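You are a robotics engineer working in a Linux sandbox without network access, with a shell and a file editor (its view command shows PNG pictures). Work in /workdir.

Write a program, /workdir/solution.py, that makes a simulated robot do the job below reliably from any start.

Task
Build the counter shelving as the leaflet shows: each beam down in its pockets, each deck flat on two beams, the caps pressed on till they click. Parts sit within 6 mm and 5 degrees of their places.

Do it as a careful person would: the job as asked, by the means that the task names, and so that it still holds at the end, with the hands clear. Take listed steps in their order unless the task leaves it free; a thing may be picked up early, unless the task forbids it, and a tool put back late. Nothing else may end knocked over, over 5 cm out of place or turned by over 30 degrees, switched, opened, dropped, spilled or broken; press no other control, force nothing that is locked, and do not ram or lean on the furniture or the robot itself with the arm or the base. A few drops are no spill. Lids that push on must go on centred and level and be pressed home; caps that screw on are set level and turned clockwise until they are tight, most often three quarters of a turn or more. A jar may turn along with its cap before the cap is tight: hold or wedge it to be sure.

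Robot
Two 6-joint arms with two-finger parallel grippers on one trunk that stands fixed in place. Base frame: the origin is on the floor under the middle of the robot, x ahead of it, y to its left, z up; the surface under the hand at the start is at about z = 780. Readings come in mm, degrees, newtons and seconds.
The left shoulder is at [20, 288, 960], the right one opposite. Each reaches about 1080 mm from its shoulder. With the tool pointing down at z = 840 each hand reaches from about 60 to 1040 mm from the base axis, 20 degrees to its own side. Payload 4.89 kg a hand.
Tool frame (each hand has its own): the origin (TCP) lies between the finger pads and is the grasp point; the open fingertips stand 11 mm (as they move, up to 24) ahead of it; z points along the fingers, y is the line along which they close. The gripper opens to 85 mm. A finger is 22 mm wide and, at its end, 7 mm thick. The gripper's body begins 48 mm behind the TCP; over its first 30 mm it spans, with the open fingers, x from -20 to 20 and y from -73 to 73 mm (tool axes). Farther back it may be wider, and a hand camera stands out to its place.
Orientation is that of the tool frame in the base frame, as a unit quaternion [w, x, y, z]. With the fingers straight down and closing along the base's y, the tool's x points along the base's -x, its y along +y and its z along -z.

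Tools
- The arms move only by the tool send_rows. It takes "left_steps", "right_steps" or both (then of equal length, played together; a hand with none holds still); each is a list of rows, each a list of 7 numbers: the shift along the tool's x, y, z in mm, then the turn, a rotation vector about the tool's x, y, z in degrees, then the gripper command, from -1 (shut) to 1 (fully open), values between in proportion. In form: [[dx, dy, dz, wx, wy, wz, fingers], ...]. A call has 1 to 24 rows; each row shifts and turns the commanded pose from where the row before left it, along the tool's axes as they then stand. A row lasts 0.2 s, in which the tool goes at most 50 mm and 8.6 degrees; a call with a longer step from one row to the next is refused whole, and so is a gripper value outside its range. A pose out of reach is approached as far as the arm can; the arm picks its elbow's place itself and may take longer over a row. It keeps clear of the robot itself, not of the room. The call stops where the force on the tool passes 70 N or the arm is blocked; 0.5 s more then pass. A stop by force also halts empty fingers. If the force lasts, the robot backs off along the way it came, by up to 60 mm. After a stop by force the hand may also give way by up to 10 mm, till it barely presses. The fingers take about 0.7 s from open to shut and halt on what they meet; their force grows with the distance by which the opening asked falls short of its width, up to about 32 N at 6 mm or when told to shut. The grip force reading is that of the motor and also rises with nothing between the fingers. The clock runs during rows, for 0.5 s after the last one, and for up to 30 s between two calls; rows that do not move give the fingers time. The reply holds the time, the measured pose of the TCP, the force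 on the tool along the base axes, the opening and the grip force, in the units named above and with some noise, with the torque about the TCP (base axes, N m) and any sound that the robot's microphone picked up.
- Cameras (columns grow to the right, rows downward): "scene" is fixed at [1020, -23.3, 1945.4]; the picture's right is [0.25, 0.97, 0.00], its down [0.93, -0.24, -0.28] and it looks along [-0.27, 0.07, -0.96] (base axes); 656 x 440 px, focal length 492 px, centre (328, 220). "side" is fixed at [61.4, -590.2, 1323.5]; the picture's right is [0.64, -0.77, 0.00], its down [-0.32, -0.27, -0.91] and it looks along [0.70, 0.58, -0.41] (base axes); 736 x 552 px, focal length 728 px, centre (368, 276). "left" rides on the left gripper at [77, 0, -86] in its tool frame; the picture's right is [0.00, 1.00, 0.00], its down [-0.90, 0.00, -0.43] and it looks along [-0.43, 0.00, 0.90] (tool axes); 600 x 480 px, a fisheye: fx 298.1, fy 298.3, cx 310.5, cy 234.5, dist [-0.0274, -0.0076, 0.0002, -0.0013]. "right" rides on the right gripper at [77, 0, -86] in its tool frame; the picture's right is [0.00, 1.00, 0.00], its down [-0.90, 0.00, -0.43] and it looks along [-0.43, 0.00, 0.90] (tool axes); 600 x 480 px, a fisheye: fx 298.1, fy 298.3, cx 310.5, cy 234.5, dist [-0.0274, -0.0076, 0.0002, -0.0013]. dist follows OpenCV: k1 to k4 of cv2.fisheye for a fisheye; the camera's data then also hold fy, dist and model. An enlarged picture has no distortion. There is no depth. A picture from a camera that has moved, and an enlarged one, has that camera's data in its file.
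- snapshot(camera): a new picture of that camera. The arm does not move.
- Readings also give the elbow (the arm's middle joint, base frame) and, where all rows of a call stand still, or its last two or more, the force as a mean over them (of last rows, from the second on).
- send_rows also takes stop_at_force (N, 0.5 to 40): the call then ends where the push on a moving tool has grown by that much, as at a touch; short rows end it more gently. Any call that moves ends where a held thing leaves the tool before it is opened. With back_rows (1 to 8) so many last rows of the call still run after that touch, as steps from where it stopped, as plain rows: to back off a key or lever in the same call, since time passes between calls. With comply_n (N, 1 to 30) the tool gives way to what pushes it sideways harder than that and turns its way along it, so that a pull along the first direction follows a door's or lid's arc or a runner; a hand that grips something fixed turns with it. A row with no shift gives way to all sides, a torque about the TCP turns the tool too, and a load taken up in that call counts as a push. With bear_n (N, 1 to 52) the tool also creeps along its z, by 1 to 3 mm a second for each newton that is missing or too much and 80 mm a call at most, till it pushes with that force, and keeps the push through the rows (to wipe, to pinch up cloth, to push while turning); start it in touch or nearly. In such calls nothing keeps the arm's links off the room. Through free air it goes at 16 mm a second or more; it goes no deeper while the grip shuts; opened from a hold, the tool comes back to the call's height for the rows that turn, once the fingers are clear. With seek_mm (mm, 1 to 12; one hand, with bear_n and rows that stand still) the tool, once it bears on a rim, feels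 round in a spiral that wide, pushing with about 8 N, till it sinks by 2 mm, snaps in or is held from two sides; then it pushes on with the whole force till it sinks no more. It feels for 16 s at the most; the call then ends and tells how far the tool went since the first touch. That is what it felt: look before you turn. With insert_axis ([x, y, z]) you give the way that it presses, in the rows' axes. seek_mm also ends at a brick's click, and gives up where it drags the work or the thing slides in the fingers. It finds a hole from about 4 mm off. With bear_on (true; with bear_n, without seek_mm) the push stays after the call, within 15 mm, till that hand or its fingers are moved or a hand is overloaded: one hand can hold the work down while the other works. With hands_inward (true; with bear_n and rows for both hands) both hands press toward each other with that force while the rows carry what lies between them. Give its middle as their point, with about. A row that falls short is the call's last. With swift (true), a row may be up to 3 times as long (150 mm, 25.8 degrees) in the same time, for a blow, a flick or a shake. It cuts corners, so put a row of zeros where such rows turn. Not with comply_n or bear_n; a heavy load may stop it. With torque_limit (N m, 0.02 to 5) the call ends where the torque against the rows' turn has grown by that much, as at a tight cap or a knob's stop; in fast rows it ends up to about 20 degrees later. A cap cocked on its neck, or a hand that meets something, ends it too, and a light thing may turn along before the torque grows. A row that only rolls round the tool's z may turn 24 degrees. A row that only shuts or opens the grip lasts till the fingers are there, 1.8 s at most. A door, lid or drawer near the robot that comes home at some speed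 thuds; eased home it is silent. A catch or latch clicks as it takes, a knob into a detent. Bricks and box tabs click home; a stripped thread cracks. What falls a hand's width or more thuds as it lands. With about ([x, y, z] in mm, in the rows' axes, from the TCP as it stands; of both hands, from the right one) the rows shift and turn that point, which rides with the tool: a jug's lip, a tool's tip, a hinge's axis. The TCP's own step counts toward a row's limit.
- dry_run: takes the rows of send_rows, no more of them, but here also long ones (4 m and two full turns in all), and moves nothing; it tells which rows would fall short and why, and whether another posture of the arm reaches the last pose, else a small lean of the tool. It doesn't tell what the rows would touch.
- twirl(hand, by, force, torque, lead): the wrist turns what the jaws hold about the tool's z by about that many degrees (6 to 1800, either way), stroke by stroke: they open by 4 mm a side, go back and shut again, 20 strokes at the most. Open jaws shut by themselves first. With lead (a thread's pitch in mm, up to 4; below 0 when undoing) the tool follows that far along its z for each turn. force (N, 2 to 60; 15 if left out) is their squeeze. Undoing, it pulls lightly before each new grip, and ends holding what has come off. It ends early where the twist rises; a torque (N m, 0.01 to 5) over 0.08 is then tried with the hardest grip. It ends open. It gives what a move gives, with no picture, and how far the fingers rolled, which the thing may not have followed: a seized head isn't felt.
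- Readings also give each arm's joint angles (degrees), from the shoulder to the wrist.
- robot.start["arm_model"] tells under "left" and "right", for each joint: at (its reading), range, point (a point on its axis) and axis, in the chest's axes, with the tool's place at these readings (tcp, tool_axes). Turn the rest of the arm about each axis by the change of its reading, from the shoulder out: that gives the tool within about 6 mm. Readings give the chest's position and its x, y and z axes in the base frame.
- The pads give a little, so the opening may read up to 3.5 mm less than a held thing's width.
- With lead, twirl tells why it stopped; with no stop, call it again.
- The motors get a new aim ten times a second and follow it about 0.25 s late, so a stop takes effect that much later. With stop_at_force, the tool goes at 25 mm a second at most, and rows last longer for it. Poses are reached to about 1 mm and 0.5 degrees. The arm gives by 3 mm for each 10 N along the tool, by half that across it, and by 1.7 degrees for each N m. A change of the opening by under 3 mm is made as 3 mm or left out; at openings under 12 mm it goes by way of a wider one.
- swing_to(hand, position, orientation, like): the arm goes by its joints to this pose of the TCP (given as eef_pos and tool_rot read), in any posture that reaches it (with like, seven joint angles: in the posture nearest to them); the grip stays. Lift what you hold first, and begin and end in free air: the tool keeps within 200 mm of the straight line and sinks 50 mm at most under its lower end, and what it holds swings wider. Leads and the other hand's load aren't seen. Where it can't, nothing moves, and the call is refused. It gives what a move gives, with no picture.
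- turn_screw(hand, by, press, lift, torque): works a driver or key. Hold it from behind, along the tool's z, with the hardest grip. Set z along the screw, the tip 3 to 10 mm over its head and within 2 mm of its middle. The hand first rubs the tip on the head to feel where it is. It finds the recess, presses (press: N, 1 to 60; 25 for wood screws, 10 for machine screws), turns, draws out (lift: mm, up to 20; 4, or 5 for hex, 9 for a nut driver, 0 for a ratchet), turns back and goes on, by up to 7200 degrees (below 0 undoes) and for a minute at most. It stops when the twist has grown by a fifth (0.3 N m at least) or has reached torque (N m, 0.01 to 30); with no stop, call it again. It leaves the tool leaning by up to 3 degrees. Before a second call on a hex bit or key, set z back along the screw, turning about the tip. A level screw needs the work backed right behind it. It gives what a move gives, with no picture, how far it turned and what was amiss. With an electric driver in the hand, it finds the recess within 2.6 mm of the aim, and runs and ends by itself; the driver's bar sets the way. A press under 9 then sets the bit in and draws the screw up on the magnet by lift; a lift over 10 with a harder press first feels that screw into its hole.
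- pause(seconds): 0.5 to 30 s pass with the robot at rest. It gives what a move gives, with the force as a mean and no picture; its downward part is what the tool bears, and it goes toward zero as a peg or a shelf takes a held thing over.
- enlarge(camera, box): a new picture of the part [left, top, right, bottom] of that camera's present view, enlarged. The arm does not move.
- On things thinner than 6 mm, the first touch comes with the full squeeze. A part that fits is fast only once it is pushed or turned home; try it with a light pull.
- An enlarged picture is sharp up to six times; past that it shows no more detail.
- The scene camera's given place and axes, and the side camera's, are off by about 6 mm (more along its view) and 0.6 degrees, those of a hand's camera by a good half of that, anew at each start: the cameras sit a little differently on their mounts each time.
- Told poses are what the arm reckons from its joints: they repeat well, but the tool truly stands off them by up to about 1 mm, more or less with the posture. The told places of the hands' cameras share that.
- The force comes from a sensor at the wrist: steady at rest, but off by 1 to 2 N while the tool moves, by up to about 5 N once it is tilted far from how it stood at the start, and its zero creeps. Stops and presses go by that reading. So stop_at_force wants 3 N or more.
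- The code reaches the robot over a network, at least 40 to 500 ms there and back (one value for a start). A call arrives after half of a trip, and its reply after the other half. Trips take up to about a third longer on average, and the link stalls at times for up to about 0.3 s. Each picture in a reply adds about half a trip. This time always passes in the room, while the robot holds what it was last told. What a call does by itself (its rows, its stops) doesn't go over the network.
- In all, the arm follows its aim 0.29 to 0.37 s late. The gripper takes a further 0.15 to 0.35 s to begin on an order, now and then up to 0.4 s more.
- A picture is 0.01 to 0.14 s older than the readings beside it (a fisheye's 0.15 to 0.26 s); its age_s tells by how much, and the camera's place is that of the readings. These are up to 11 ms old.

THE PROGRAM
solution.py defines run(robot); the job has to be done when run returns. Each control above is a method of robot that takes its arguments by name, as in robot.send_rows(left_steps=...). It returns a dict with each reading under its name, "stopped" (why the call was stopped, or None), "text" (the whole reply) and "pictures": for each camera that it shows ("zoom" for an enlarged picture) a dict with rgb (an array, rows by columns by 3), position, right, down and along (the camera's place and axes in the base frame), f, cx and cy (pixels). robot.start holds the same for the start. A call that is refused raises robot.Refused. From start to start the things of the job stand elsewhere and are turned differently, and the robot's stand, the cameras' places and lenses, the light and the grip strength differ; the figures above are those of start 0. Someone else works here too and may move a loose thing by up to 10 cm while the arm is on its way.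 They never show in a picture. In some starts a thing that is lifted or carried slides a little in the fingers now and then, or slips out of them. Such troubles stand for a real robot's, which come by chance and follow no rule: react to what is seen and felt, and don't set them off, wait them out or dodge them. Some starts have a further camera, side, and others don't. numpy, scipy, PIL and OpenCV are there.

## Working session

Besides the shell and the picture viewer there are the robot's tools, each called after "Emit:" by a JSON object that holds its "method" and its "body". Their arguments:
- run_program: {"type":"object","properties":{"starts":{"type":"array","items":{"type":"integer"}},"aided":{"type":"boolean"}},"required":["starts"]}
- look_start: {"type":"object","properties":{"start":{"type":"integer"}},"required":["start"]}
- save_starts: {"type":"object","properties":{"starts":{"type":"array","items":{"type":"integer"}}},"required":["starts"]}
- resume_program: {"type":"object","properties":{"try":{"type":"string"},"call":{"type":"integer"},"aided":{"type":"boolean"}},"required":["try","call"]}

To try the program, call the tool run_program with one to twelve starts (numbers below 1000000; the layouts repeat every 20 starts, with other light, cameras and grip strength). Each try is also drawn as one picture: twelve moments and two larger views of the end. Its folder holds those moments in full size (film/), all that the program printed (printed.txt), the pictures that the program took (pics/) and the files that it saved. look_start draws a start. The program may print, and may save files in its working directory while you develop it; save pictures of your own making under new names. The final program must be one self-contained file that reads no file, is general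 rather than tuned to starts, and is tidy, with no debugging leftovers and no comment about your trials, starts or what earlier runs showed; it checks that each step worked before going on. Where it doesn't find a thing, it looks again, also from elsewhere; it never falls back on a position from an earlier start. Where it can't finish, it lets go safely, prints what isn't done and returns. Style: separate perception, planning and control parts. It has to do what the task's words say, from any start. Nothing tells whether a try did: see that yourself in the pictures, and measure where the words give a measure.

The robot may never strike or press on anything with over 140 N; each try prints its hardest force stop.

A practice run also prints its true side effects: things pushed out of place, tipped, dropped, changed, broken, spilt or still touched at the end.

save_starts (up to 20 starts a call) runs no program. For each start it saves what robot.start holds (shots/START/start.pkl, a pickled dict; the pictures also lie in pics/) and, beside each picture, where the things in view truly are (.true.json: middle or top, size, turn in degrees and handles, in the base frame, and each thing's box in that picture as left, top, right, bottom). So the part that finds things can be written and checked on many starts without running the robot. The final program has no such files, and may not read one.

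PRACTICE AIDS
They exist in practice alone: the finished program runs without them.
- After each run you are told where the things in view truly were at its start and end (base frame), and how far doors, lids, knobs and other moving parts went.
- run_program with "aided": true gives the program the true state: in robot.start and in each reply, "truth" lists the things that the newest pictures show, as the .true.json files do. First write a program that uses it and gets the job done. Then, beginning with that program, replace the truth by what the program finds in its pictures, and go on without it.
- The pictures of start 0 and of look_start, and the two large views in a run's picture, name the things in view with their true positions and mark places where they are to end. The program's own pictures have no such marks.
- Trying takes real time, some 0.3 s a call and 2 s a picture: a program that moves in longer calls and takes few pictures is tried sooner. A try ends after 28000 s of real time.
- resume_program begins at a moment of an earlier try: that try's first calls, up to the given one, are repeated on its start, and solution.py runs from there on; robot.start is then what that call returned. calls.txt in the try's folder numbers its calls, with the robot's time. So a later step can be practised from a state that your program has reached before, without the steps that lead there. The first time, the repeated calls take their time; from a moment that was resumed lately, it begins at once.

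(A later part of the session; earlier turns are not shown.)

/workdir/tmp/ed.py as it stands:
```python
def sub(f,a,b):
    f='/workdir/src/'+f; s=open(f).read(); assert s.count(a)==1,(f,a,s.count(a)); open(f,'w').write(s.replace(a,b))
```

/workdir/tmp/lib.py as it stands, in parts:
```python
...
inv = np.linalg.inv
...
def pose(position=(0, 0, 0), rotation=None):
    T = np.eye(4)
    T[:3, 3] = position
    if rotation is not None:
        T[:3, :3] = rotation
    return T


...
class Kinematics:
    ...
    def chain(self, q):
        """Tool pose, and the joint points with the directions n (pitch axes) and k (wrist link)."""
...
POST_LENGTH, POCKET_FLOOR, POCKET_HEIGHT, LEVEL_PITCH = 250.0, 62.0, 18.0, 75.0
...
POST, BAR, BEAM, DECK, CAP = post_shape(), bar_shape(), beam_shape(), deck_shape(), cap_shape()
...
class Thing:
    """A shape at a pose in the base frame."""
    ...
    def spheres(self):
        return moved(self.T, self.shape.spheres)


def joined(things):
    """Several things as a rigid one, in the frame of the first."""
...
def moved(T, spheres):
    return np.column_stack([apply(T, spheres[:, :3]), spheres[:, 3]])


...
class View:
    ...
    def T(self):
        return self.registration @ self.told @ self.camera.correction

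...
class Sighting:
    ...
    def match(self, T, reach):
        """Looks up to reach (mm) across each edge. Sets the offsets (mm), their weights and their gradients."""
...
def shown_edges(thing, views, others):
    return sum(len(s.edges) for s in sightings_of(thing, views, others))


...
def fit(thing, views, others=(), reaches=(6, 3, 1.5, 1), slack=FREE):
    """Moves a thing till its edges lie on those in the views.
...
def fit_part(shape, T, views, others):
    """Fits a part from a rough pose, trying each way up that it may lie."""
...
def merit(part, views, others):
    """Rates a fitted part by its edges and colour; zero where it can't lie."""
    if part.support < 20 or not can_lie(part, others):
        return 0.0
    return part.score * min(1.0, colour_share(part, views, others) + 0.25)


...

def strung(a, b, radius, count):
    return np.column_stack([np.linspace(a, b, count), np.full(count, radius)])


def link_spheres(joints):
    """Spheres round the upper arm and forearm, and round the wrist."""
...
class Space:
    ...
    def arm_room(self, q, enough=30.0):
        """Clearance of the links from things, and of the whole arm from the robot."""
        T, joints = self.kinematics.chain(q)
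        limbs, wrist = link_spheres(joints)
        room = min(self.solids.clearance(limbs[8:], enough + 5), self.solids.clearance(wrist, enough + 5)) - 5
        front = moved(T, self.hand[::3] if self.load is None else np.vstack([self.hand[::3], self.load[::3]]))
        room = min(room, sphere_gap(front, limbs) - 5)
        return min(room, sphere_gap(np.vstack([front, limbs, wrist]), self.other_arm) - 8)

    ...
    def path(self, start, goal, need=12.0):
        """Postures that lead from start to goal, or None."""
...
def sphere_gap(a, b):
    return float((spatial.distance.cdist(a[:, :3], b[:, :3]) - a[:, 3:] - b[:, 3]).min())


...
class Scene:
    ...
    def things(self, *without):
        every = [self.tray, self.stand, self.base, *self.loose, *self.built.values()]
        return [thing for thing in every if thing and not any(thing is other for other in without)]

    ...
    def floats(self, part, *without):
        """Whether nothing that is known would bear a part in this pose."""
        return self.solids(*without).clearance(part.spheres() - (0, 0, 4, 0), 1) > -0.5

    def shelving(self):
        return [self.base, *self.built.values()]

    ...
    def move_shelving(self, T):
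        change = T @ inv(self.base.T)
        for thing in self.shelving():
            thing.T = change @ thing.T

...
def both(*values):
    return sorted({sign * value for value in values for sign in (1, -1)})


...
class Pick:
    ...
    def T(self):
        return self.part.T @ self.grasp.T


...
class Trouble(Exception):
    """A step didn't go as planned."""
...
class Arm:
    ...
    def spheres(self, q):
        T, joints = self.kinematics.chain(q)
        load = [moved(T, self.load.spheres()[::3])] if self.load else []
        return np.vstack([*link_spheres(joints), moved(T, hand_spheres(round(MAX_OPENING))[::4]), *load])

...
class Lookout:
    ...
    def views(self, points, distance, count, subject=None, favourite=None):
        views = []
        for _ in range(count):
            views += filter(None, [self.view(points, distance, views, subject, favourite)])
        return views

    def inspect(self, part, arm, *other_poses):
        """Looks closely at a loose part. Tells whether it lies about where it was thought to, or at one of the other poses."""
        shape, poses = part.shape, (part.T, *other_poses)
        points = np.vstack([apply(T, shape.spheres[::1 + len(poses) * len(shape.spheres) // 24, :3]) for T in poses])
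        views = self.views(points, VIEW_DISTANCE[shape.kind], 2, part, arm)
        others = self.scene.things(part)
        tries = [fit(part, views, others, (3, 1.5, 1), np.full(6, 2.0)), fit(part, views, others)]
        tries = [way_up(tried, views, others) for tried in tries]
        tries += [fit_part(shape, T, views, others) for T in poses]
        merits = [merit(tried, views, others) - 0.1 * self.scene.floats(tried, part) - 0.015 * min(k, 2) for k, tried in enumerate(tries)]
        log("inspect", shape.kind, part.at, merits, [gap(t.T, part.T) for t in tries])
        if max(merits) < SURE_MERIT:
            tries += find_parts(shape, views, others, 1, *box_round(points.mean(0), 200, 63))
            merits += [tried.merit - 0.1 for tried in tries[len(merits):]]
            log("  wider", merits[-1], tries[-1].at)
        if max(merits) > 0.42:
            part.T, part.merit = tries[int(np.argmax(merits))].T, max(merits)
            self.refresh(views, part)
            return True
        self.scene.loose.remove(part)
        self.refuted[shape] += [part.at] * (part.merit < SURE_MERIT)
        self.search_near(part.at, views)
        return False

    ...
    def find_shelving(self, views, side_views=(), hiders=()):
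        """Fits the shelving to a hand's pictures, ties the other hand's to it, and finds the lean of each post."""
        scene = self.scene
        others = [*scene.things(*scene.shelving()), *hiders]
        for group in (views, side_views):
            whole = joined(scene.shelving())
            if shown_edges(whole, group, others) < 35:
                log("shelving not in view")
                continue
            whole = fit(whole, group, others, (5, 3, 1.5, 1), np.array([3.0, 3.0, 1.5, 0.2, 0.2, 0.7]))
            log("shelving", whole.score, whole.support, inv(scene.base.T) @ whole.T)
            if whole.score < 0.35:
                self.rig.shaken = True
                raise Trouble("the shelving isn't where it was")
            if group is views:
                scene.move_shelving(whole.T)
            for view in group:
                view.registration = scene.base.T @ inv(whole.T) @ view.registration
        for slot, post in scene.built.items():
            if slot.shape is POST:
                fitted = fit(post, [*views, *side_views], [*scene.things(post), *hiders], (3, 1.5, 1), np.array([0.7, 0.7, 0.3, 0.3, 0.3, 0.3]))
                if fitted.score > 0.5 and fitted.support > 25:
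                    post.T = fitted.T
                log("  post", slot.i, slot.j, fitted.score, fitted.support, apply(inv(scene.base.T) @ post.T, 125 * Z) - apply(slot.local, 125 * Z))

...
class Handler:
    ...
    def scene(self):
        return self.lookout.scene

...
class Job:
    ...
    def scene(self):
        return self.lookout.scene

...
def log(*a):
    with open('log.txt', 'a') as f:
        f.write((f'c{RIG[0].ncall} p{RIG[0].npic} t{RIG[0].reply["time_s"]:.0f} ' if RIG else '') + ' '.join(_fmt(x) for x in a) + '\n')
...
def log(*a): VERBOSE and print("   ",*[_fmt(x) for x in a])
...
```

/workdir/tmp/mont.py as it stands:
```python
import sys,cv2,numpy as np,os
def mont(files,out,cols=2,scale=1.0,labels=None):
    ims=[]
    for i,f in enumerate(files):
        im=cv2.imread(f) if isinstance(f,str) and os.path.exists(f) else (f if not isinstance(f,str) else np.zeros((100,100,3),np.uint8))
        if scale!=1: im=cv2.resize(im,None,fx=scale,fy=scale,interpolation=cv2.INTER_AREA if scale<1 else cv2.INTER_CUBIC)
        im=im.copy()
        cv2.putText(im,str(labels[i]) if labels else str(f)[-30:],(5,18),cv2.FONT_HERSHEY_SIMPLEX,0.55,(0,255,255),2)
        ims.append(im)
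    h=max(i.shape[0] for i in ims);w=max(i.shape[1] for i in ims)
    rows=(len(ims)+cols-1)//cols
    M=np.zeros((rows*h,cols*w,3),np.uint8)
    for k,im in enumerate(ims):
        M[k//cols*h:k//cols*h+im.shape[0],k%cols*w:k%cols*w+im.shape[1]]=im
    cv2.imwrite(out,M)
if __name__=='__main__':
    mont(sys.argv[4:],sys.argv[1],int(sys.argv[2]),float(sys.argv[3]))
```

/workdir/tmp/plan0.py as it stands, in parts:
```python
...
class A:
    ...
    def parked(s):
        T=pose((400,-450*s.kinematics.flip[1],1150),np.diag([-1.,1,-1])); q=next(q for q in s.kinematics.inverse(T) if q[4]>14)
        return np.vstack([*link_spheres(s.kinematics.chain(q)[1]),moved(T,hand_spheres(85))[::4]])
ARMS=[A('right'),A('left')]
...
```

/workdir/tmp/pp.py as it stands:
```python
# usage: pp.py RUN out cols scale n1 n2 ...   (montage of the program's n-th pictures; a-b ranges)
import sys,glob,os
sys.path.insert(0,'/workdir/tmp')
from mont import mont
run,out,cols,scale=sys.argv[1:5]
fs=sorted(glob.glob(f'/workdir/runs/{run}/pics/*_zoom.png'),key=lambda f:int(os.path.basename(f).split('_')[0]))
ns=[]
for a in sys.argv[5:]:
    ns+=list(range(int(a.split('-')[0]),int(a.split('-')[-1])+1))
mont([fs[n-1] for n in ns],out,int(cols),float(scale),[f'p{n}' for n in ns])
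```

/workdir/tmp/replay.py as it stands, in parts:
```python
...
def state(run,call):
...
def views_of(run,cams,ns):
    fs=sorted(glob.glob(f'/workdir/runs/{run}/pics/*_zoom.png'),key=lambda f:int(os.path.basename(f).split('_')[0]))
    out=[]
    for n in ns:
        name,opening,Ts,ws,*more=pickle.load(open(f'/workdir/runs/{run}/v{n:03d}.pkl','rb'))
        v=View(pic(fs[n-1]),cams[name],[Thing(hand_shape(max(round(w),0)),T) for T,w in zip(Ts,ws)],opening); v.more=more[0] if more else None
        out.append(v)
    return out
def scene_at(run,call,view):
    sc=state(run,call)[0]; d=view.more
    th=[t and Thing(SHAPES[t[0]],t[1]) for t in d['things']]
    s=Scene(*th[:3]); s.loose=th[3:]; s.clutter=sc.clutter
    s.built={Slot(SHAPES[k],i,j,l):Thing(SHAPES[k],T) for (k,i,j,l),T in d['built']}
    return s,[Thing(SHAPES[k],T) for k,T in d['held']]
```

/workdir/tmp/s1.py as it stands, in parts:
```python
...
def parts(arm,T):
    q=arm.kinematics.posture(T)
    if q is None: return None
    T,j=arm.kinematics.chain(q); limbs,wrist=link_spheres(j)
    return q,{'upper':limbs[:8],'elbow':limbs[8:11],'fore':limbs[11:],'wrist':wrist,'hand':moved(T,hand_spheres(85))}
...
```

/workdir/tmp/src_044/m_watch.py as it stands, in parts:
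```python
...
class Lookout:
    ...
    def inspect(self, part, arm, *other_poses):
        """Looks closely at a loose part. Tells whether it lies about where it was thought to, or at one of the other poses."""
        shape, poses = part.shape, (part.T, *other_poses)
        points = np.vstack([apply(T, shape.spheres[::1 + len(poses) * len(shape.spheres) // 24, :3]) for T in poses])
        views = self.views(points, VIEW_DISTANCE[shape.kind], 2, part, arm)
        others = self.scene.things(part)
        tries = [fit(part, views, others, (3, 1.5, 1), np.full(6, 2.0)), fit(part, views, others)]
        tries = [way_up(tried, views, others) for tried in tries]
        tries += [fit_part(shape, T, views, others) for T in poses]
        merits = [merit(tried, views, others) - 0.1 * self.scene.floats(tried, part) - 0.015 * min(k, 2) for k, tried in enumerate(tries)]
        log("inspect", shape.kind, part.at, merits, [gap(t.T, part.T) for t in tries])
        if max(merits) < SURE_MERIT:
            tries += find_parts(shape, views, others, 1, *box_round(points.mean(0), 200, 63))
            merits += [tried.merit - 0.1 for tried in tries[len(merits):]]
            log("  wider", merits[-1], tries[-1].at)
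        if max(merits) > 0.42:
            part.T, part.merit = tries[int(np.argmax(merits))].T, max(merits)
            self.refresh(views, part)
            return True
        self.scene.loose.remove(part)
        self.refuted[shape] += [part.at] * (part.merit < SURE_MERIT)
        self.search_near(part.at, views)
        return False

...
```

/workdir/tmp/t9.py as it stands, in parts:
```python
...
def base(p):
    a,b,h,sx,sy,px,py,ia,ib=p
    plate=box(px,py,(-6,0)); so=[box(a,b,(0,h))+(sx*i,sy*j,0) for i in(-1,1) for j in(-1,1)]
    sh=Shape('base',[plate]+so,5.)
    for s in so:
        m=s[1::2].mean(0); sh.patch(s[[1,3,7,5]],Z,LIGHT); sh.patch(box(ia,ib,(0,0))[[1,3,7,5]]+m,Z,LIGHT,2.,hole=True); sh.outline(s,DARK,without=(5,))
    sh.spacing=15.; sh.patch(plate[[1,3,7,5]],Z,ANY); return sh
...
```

View /workdir/tmp/o1.png

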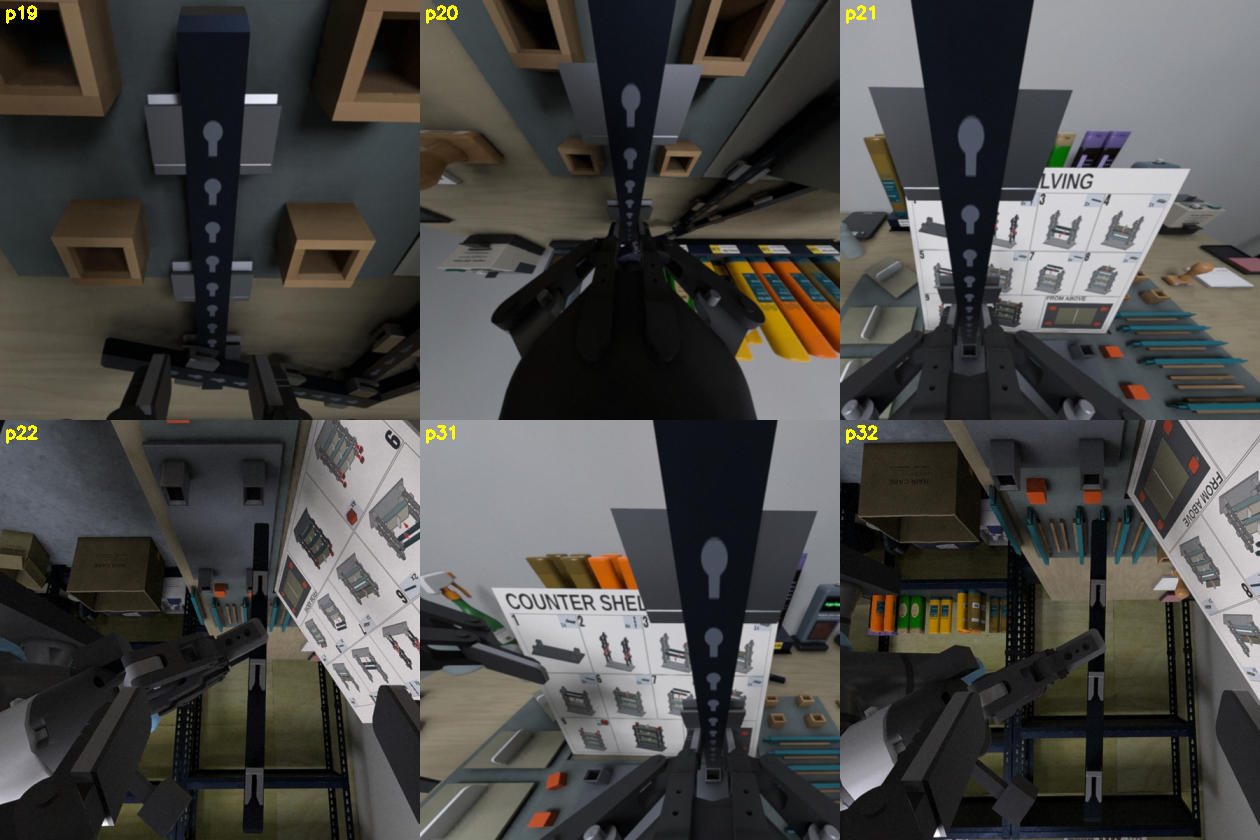

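```bash
cd /workdir; awk '{c=substr($1,2)+0} (c>=140 && c<=362)' runs/045_start179/log.txt | cut -c1-190 | grep -v "CHECKPOINT\|  post\|  drag"; python3 tmp/pp.py 045_start179 tmp/o1.png 4 0.55 113-124
```

```text
c140 p54 t335 shelving 0.59 156.6 [0.88 0.22 -0.02 0.01 -0.00 -0.33]
c140 p54 t335 shelving 0.61 238.2 [0.36 -1.07 0.93 -0.04 0.11 0.11]
c140 p54 t335 load 3 True 0.81 190.4 [0.34 0.94 -0.46 0.02 -0.05 -0.54]
c140 p54 t335 align [-0.01 0.65 0.29] 0.44 False
c142 p54 t342 descend 6 True [-0.44 -0.29 -0.30] [4.00 1.80 0.00] [-0.02 0.23 -0.13]
c146 p56 t346 shelving 0.65 175.2 [-0.02 -0.27 -0.13 -0.01 -0.01 0.18]
c146 p56 t346 shelving 0.65 246.8 [0.30 -0.71 1.15 -0.03 0.12 -0.08]
c146 p56 t346 SEATED front left post 0.77 198.7 [-0.02 0.12 0.37 -0.07 -0.09 0.21]
c152 p58 t370 inspect post [771.3 -839.1 798.6] [0.00 -0.01 -0.03] [[0.21 0.47] [10.4 14.2] [42.9 176.8]]
c152 p58 t370   wider -0.03 [799.1 -859.0 772.7]
c158 p61 t382 found post []
c158 p61 t382 found beam []
c193 p77 t450 found post []
c193 p77 t450 found beam []
c193 p77 t450 found post []
c193 p77 t450 found beam []
c193 p77 t450 peek [1023.1 65.1 796.0] 24
c202 p80 t496 found post [[[974.4 26.5 786.5] 0.61]]
c202 p80 t496 found beam []
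c208 p82 t531 inspect post [974.4 26.5 786.5] [0.56 0.63 0.61] [[0.73 0.51] [5.81 1.24] [5.89 1.23]]
c208 p82 t531 MOVE Drag post [975.0 20.8 787.8 4.94 -123.7 -123.3] right 0.00 [985.8 -188.1 787.8 -0.78 -126.3 -126.1] True [998.2 -105.1 815.6]
c215 p83 t579 touch True [0.59 0.36 -2.48] [-0.70 -0.90 0.30]
c227 p85 t603 inspect post [978.1 -38.9 787.8] [0.45 0.47 -0.03 0.42] [[1.84 1.14] [4.91 2.40] [23.6 8.57] [47.2 8.78]]
c227 p85 t603   wider 0.64 [979.1 -20.2 787.8]
c227 p85 t603 MOVE Drag post [979.1 -20.2 787.8 3.34 -125.9 -125.1] right 0.00 [1011.7 -181.1 787.8 8.65 -123.3 -122.5] True [993.9 -148.1 816.2]
c231 p86 t640 glance 0.51 42.6 [0.11 0.20 -0.23] 0.91
c234 p86 t646 touch True [-0.57 -0.66 -3.02] [0.20 0.50 0.70]
c252 p88 t679 inspect post [1011.7 -181.1 787.8] [0.18 0.30 -0.03 0.32] [[1.24 0.87] [4.10 2.98] [30.6 176.4] [140.9 176.8]]
c252 p88 t679   wider 0.32 [975.1 -45.0 790.2]
c258 p91 t697 found post []
c258 p91 t697 found beam []
c258 p91 t697 one has gone
c292 p107 t766 found post [[[1019.7 -175.6 787.3] 0.68]]
c292 p107 t766 found beam []
c292 p107 t766 found beam []
c298 p109 t800 inspect post [1019.7 -175.6 787.3] [0.59 0.58 0.55] [[1.46 0.75] [1.42 1.97] [1.38 2.85]]
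c298 p109 t800 MOVE Drag post [1019.6 -177.0 787.7 -90.0 -2.88 4.65] right 90.4 [980.4 -253.9 787.7 -89.5 11.3 -9.52] True [1022.7 -288.3 821.5]
c304 p110 t823 glance 0.86 38.7 [0.08 0.14 -0.18] 0.22
c307 p110 t829 touch True [-0.19 0.44 -1.54] [-0.60 -0.20 0.30]
c321 p112 t853 inspect post [980.4 -253.9 787.7] [0.07 0.07 -0.03 -0.03] [[0.85 0.59] [2.74 6.64] [24.8 50.3] [125.5 163.1]]
c321 p112 t853   wider 0.56 [956.6 -249.2 786.8]
c321 p112 t853 MOVE Drag post [956.6 -249.2 786.8 -89.9 -0.21 0.63] right 90.4 [992.5 -260.4 786.8 -89.7 6.54 -6.13] True [951.9 -203.9 820.5]
c326 p113 t872 glance 0.79 54.3 [0.40 -0.81 -0.09] 0.12
c329 p113 t877 touch True [0.04 0.23 -0.45] [1.30 0.60 0.90]
c339 p115 t893 inspect post [992.5 -260.4 786.8] [0.79 0.78 0.76 -0.03] [[2.31 3.19] [2.32 3.25] [2.32 179.3] [51.8 104.6]]
c339 p115 t893 MOVE Pick post [994.8 -260.9 786.6 -89.8 4.37 -3.33] right 58.3 [-0.00 -18.3 -29.8 -28.2 -28.2 -86.8]
c343 p116 t903 glance 0.83 137.7 [0.70 0.20 0.11] 0.34
c345 p116 t908 approach None [-0.62 0.31 -0.99 0.09 -0.08 -0.12] [-0.10 -4.10 0.50]
c346 p116 t909 shut 20.0 20 [-0.80 -3.40 -0.20] 37.0
c347 p116 t913 lifted 20.0 [-0.80 -3.90 -1.80]
c348 p117 t913 load 1 False 0.78 83.9 [-0.33 2.03 -15.4 -11.6 0.03 0.00]
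c348 p117 t913 STAGE [785.0 -559.5 787.0 -0.00 -127.3 127.3]
c352 p118 t928 load 1 False 0.79 83.1 [0.24 -0.64 -2.36 -0.58 -0.06 -0.00]
c354 p118 t933 put down -2.17
c361 p120 t948 inspect post [785.3 -559.8 785.0] [0.58 0.56 0.55] [[1.61 0.62] [1.87 0.97] [1.88 0.97]]
c361 p120 t948 MOVE Pick post [784.7 -559.1 786.3 0.12 -127.2 127.2] right 7.80 [-0.00 -21.6 2.21 -90.7 90.7 52.4]
```

View /workdir/tmp/o1.png

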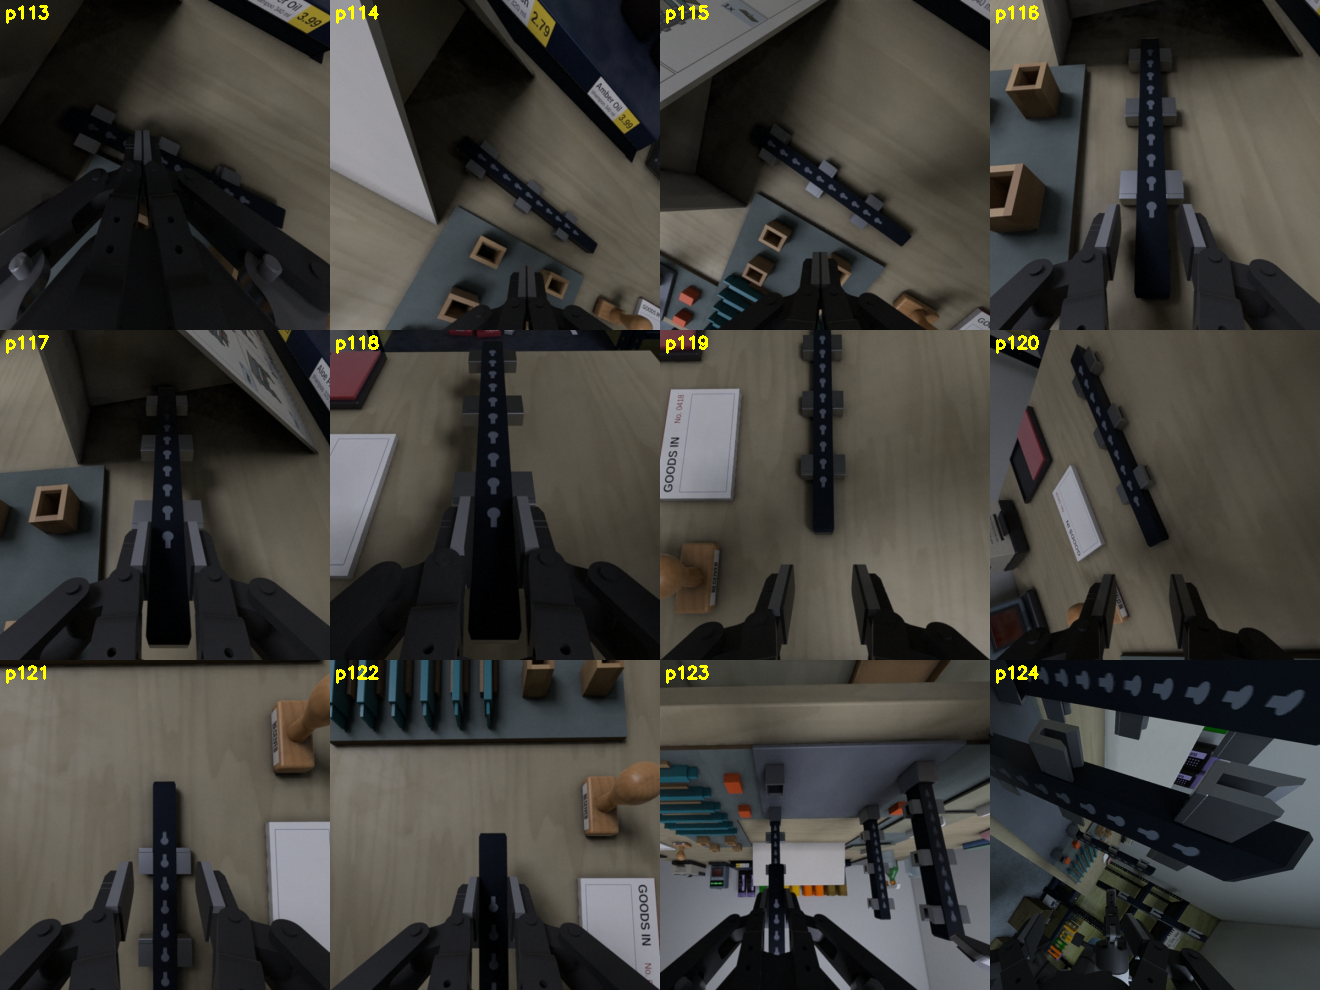

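```bash
cd /workdir/tmp; export OMP_NUM_THREADS=1; python3 - <<'EOF'
from ed import sub
sub('g_paths.py','''def strung(a, b, radius, count):''','''# The robot holds an arm back well before its elbow comes near the other arm.
LIMB_BERTH = (0, 0, 0, 40)


def strung(a, b, radius, count):''')
sub('g_paths.py','sphere_gap(np.vstack([front, limbs, wrist]), self.other_arm)','sphere_gap(np.vstack([front, limbs + LIMB_BERTH, wrist]), self.other_arm)')
sub('k_arm.py','''        load = [moved(T, self.load.spheres()[::3])] if self.load else []
        return np.vstack([*link_spheres(joints), moved(''','''        limbs, wrist = link_spheres(joints)
        load = [moved(T, self.load.spheres()[::3])] if self.load else []
        return np.vstack([limbs + LIMB_BERTH, wrist, moved(''')
sub('plan0.py'.replace('plan0.py','../tmp/plan0.py'),'''        return np.vstack([*link_spheres(s.kinematics.chain(q)[1]),''','''        limbs,wrist=link_spheres(s.kinematics.chain(q)[1])
        return np.vstack([limbs+LIMB_BERTH,wrist,''')
sub('m_watch.py','''        for group in (views, side_views):
            whole = joined(scene.shelving())
            if shown_edges(whole, group, others) < 35:
                log("shelving not in view")
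                continue
            whole = fit(whole, group, others, (5, 3, 1.5, 1), np.array([3.0, 3.0, 1.5, 0.2, 0.2, 0.7]))
            log("shelving", whole.score, whole.support, inv(scene.base.T) @ whole.T)
            if whole.score < 0.35:
                self.rig.shaken = True
                raise Trouble("the shelving isn't where it was")
            if group is views:
                scene.move_shelving(whole.T)
            for view in group:
                view.registration = scene.base.T @ inv(whole.T) @ view.registration
''','''        scores = []
        for group in (group for group in (views, side_views) if shown_edges(joined(scene.shelving()), group, others) >= 35):
            whole = fit(joined(scene.shelving()), group, others, (5, 3, 1.5, 1), np.array([3.0, 3.0, 1.5, 0.2, 0.2, 0.7]))
            log("shelving", whole.score, whole.support, inv(scene.base.T) @ whole.T)
            scores.append(whole.score)
            if whole.score < 0.35:
                continue
            if group is views:
                scene.move_shelving(whole.T)
            for view in group:
                view.registration = scene.base.T @ inv(whole.T) @ view.registration
        if scores and min(scores) < 0.35 and max(scores) < 0.5:
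            self.rig.shaken = True
            raise Trouble("the shelving isn't where it was")
''')
sub('m_watch.py','''        tries += [fit_part(shape, T, views, others) for T in poses]
''','''        tries += [fit_part(shape, T, views, others) for T in poses]
        tries += [fit(Thing(POST, tries[1].T @ pose(shift * Z)), views, others) for shift in both(LEVEL_PITCH) if shape is POST]
''')
EOF
./build.sh tmp/dev.py; ls -la lib.py; cat > s2.py <<'EOF'
from replay import *
import re
for run in sys.argv[1:]:
    for line in open(f'/workdir/runs/{run}/log.txt'):
        m=re.match(r'c(\d+) p(\d+) t\d+ inspect post \[([^\]]*)\] \[([^\]]*)\]',line)
        if not m: continue
        c,p=int(m[1]),int(m[2]); at=np.array(m[3].split(),float)
        cs=sorted(int(f.split('_c')[-1][:-4]) for f in glob.glob(f'/workdir/runs/{run}/state_c*.pkl')); cc=max(c,cs[0])
        _,cams=state(run,cc); views=views_of(run,cams,(p-1,p)); sc,_=scene_at(run,cc,views[-1])
        part=min((t for t in sc.loose if t.shape is POST),key=lambda t:np.linalg.norm(t.at-at)); others=sc.things(part)
        one=fit(part,views,others); al=[fit(Thing(POST,one.T@pose(s*Z)),views,others) for s in (-75,75)]
        best=max(map(float,m[4].split())); ms=[merit(t,views,others)-0.1*sc.floats(t,part)-0.03 for t in al]
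        print(run[-3:],c,best,np.round(ms,2),'<<<' if max(ms)>best-0.08 else '',end=' | ',flush=True)
    print()
EOF
(python3 s2.py 044_start162 044_start164 044_start166 044_start168 044_start169 044_start170 > s2a.txt 2>&1 &) ; python3 s2.py 045_start171 045_start173 045_start174 045_start177 045_start178 045_start179; sleep 5; cat s2a.txt
```

```text
-rw-r--r-- 1 agent agent 164133 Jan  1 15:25 lib.py
171 41 0.48 [-0.03  0.16]  | 171 71 0.75 [0.53 0.53]  | 171 100 0.74 [0.42 0.58]  | 171 131 0.75 [0.44 0.5 ]  | 171 158 0.09 [ 0.01 -0.03] <<< | 171 179 0.76 [0.6  0.49]  | 
173 41 0.81 [0.57 0.48]  | 173 73 0.73 [-0.03  0.49]  | 173 105 0.8 [0.46 0.44]  | 173 136 0.82 [0.62 0.55]  | 173 164 0.2 [ 0.08 -0.03]  | 173 182 0.83 [0.59 0.53]  | 
174 60 0.41 [0.27 0.18]  | 174 92 0.8 [0.54 0.53]  | 174 128 0.8 [0.57 0.5 ]  | 174 146 0.84 [0.56 0.51]  | 174 175 0.8 [0.58 0.52]  | 174 201 0.72 [0.42 0.48]  | 174 219 0.79 [0.58 0.46]  | 
177 42 0.77 [0.34 0.49]  | 177 119 0.74 [0.4  0.52]  | 177 152 0.71 [-0.03  0.4 ]  | 177 182 0.75 [0.51 0.48]  | 177 216 0.8 [0.61 0.47]  | 177 236 0.05 [0.02 0.01] <<< | 177 269 0.75 [0.43 0.5 ]  | 177 299 0.79 [0.48 0.61]  | 177 322 0.41 [0.2 0.3]  | 177 345 0.06 [0.02 0.02] <<< | 177 361 0.78 [0.32 0.43]  | 177 381 0.75 [0.38 0.31]  | 
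178 42 0.79 [0.48 0.55]  | 178 55 0.8 [0.57 0.51]  | 178 87 0.82 [0.53 0.72]  | 178 123 0.78 [0.51 0.44]  | 178 153 0.77 [-0.03  0.45]  | 178 175 0.7 [0.27 0.39]  | 
179 51 0.55 [-0.03  0.22]  | 179 87 0.71 [ 0.41 -0.03]  | 179 117 0.8 [0.45 0.68]  | 179 152 0.0 [-0.03 -0.03] <<< | 179 208 0.63 [0.27 0.3 ]  | 179 227 0.47 [ 0.16 -0.03]  | 179 252 0.32 [0.48 0.26] <<< | 179 298 0.59 [0.52 0.37] <<< | 179 321 0.07 [0.04 0.01] <<< | 179 339 0.79 [0.43 0.57]  | 179 361 0.58 [0.3  0.81] <<< | 179 460 0.49 [-0.03  0.47] <<< | 
162 53 0.34 [-0.03  0.12]  | 162 63 0.49 [-0.03  0.24]  | 162 96 0.79 [0.45 0.57]  | 162 188 0.78 [0.49 0.55]  | 162 220 0.76 [0.44 0.48]  | 162 251 0.68 [0.55 0.47]  | 162 279 0.46 [0.44 0.32] <<< | 162 293 0.5 [0.22 0.48] <<< | 
164 42 0.77 [0.45 0.52]  | 164 73 0.75 [0.44 0.46]  | 164 106 0.81 [0.58 0.49]  | 164 152 0.87 [0.65 0.49]  | 164 173 0.82 [0.57 0.48]  | 164 200 0.86 [0.51 0.61]  | 
166 41 0.79 [0.62 0.59]  | 166 73 0.75 [ 0.56 -0.03]  | 166 112 0.71 [0.36 0.35]  | 166 143 0.72 [0.3  0.34]  | 
168 42 0.83 [0.46 0.49]  | 168 70 0.77 [-0.03  0.61]  | 168 101 0.83 [0.45 0.59]  | 168 141 0.88 [0.46 0.64]  | 168 159 0.32 [0.16 0.1 ]  | 168 171 0.81 [0.37 0.18]  | 168 186 0.09 [-0.03 -0.03]  | 168 208 0.84 [0.52 0.58]  | 
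169 42 0.62 [0.52 0.29]  | 169 81 0.8 [-0.03  0.61]  | 169 120 0.73 [0.43 0.48]  | 169 150 0.79 [0.55 0.66]  | 169 179 0.07 [0.05 0.16] <<< | 
170 42 0.74 [0.49 0.36]  | 170 74 0.73 [0.41 0.64]  | 170 107 0.87 [0.6 0.6]  | 170 135 0.73 [0.44 0.53]  | 170 171 0.64 [0.48 0.44]  | 170 187 0.08 [0.03 0.04] <<< | 170 207 0.68 [0.42 0.41]  | 
```

```bash
cd /workdir/tmp; export OMP_NUM_THREADS=1; python3 - <<'EOF'
from ed import sub
sub('m_watch.py','''        merits = [merit(tried, views, others) - 0.1 * self.scene.floats(tried, part) - 0.015 * min(k, 2) for k, tried in enumerate(tries)]
''','''        tolls = [0.0, 0.015, *[0.03] * len(poses), 0.12, 0.12]
        merits = [merit(tried, views, others) - 0.1 * self.scene.floats(tried, part) - toll for tried, toll in zip(tries, tolls)]
''')
sub('m_watch.py','''        tries += [fit(Thing(POST, tries[1].T''','''        # A post's pockets repeat, so it also fits fairly well when taken to lie a level farther along.
        tries += [fit(Thing(POST, tries[1].T''')
EOF
./build.sh tmp/dev.py; cat plan1.py; cat plan2.py; cat > s3.py <<'EOF'
from s1 import *
# how much room did the working/looking arms have to the other arm in earlier runs, with the berth?
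import collections
for run in sorted(glob.glob('/workdir/runs/04[245]_*')):
    run=os.path.basename(run); N=len(glob.glob(f'/workdir/runs/{run}/v*.pkl')); out=[]
    for n in range(1,N+1):
        name,op,Ts,ws,*_=pickle.load(open(f'/workdir/runs/{run}/v{n:03d}.pkl','rb'))
        R,L=parts(ARMS[0],Ts[0]),parts(ARMS[1],Ts[1])
        if not R or not L: continue
        g=min((sphere_gap(a,b)-40*(ka in('upper','elbow','fore'))-40*(kb in('upper','elbow','fore')),ka,kb) for ka,a in R[1].items() for kb,b in L[1].items() if {ka,kb}&{'upper','elbow','fore'})
        if g[0]<35: out.append((n,round(g[0]),*g[1:]))
    print(run,len(out),[o for k,o in enumerate(out) if k==0 or o[0]-out[k-1][0]>3])
EOF
python3 s3.py
```

```text
from top import *
def simulate(sc,shape,k,count,moves=14):
    msg=f'== {k} {shape.kind}:'; ims=[]
    for it in range(moves):
        if not count: break
        t0=time.time(); parts=[t for t in sc.loose if t.shape is shape]
        mv=next_move(sc,ARMS,parts) or next_move(sc,ARMS,in_the_way(sc,parts))
        if not mv: msg+=f' STUCK {[say(p) for p in parts]} {time.time()-t0:.0f}s'; ims.append(top(sc,title=f'{k} stuck',S=.3)[0]); break
        if isinstance(mv,Pick):
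            pl=Planner(sc,mv.part,ARMS); g=mv.grasp; pc=mv.part.shape is shape and pl.insertion(mv.arm,g)
            if pc:
                msg+=f' direct {mv.arm.side[0]} c{mv.cost:.0f} {time.time()-t0:.0f}s;'
                sc.loose.remove(mv.part); sc.built[pc.slot]=Thing(shape,pc.poses[-1]); count-=1; continue
            pc=pl.staging(mv.arm,g)
            msg+=f' STAGE {mv.part.shape.kind} c{mv.cost:.0f} {time.time()-t0:.0f}s;'
            mv.part.T=pc.poses[-1]; continue
        dr=mv; z=dr.tools[0][:3,2]
        msg+=f' {"PRESS" if dr.pressed else "PUSH"} {dr.arm.side[0]} n{len(dr.tools)-1} az{math.degrees(math.atan2(z[1],z[0])):.0f} p{math.degrees(math.asin(-z[2])):.0f} {time.time()-t0:.0f}s;'
        im,px=top(sc,[Thing(dr.part.shape,dr.end)],title=f'{k} {"press" if dr.pressed else "push"}',S=.3); a,b,c=px([apply(dr.tools[0],22*Z),apply(dr.tools[-1],22*Z),apply(dr.tools[0],-120*Z)])
        cv2.line(im,tuple(a),tuple(b),(0,0,255),2,cv2.LINE_AA,4); cv2.line(im,tuple(a),tuple(c),(0,200,255),2,cv2.LINE_AA,4); ims.append(im)
        dr.part.T=dr.end; sc.drag_goals[dr.part]=dr.goals
    return msg,ims
def job(k): return simulate(scene_of(k),POST,k,4)
if __name__=='__main__':
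    from multiprocessing import Pool
    cv2.setNumThreads(1); ims=[]
    for m,i in Pool(2).imap(job,[int(a) for a in sys.argv[1:]] or [k for k in KS if k!=14]): print(m,flush=True); ims+=i
    cv2.imwrite('m1.png',grid(ims,4))
from top import *
def job(k):
    sc=scene_of(k); msg=f'== {k}'
    sc.loose=[t for t in sc.loose if t.shape is not POST]
    for s in leaflet()[0]: sc.built[s]=Thing(POST,sc.seat(s))
    msg+=f' missing {[sc.missing(s) for s in COUNTS]} beams {[round(t.T[2,2],1) for t in sc.loose if t.shape is BEAM and t.T[2,2]<.95]} caps {[round(t.T[2,2],1) for t in sc.loose if t.shape is CAP and t.T[2,2]<.95]}\n'; t00=time.time()
    for it in range(22):
        if not sc.open_slots(): break
        sh=sc.open_slots()[0].shape; parts=[t for t in sc.loose if t.shape is sh]; t0=time.time()
        m=next_move(sc,ARMS,parts)
        if not m: msg+=f' STUCK {sh.kind} {[say(p) for p in parts]}'; break
        if isinstance(m,Drag): msg+=f' DRAG {sh.kind}'; m.part.T=m.end; continue
        pl=Planner(sc,m.part,ARMS); pc=pl.insertion(m.arm,m.grasp)
        if pc: 
            msg+=f' {sh.kind[0]}{m.arm.side[0]}{m.cost:.0f}'+('F' if sh is BEAM and m.part.T[2,2]<.7 else ''); sc.loose.remove(m.part); sc.built[pc.slot]=Thing(sh,pc.poses[-1])
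        else:
            pc=pl.staging(m.arm,m.grasp); msg+=f' STAGE {sh.kind} {m.cost:.0f} up {m.part.T[2,2]:.1f}>{pc.poses[-1][2,2]:.1f}'; m.part.T=pc.poses[-1]
    return msg+f'  {time.time()-t00:.0f}s'
if __name__=='__main__':
    from multiprocessing import Pool
    cv2.setNumThreads(1)
    for m in Pool(2).imap(job,[int(a) for a in sys.argv[1:]] or [k for k in KS if k!=14]): print(m,flush=True)
042_start123 7 [(286, 11, 'hand', 'elbow')]
042_start125 0 []
042_start141 5 [(196, 31, 'upper', 'hand')]
042_start147 12 [(243, 8, 'hand', 'elbow')]
042_start155 0 []
042_start159 0 []
044_start162 10 [(286, 5, 'wrist', 'elbow')]
044_start164 7 [(220, 5, 'wrist', 'elbow')]
044_start166 5 [(209, 34, 'hand', 'elbow')]
044_start168 0 []
044_start169 0 []
044_start170 0 []
045_start171 2 [(232, 33, 'hand', 'elbow')]
045_start173 7 [(229, 31, 'hand', 'elbow')]
045_start174 3 [(237, 35, 'hand', 'elbow')]
045_start177 93 [(273, 9, 'hand', 'elbow'), (340, 9, 'hand', 'elbow'), (377, 13, 'wrist', 'elbow')]
045_start178 55 [(228, 2, 'hand', 'elbow')]
045_start179 0 []
```

```bash
cd /workdir; cp -r src tmp/src_046
tail -3 solution.py | cut -c1-80
```

```text
T0 = time.time()
def resume_job(robot, name, call):
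    job = Job(resumed(robot, name)); job.lookout.scene = restore(job.rig, f'/wor
```

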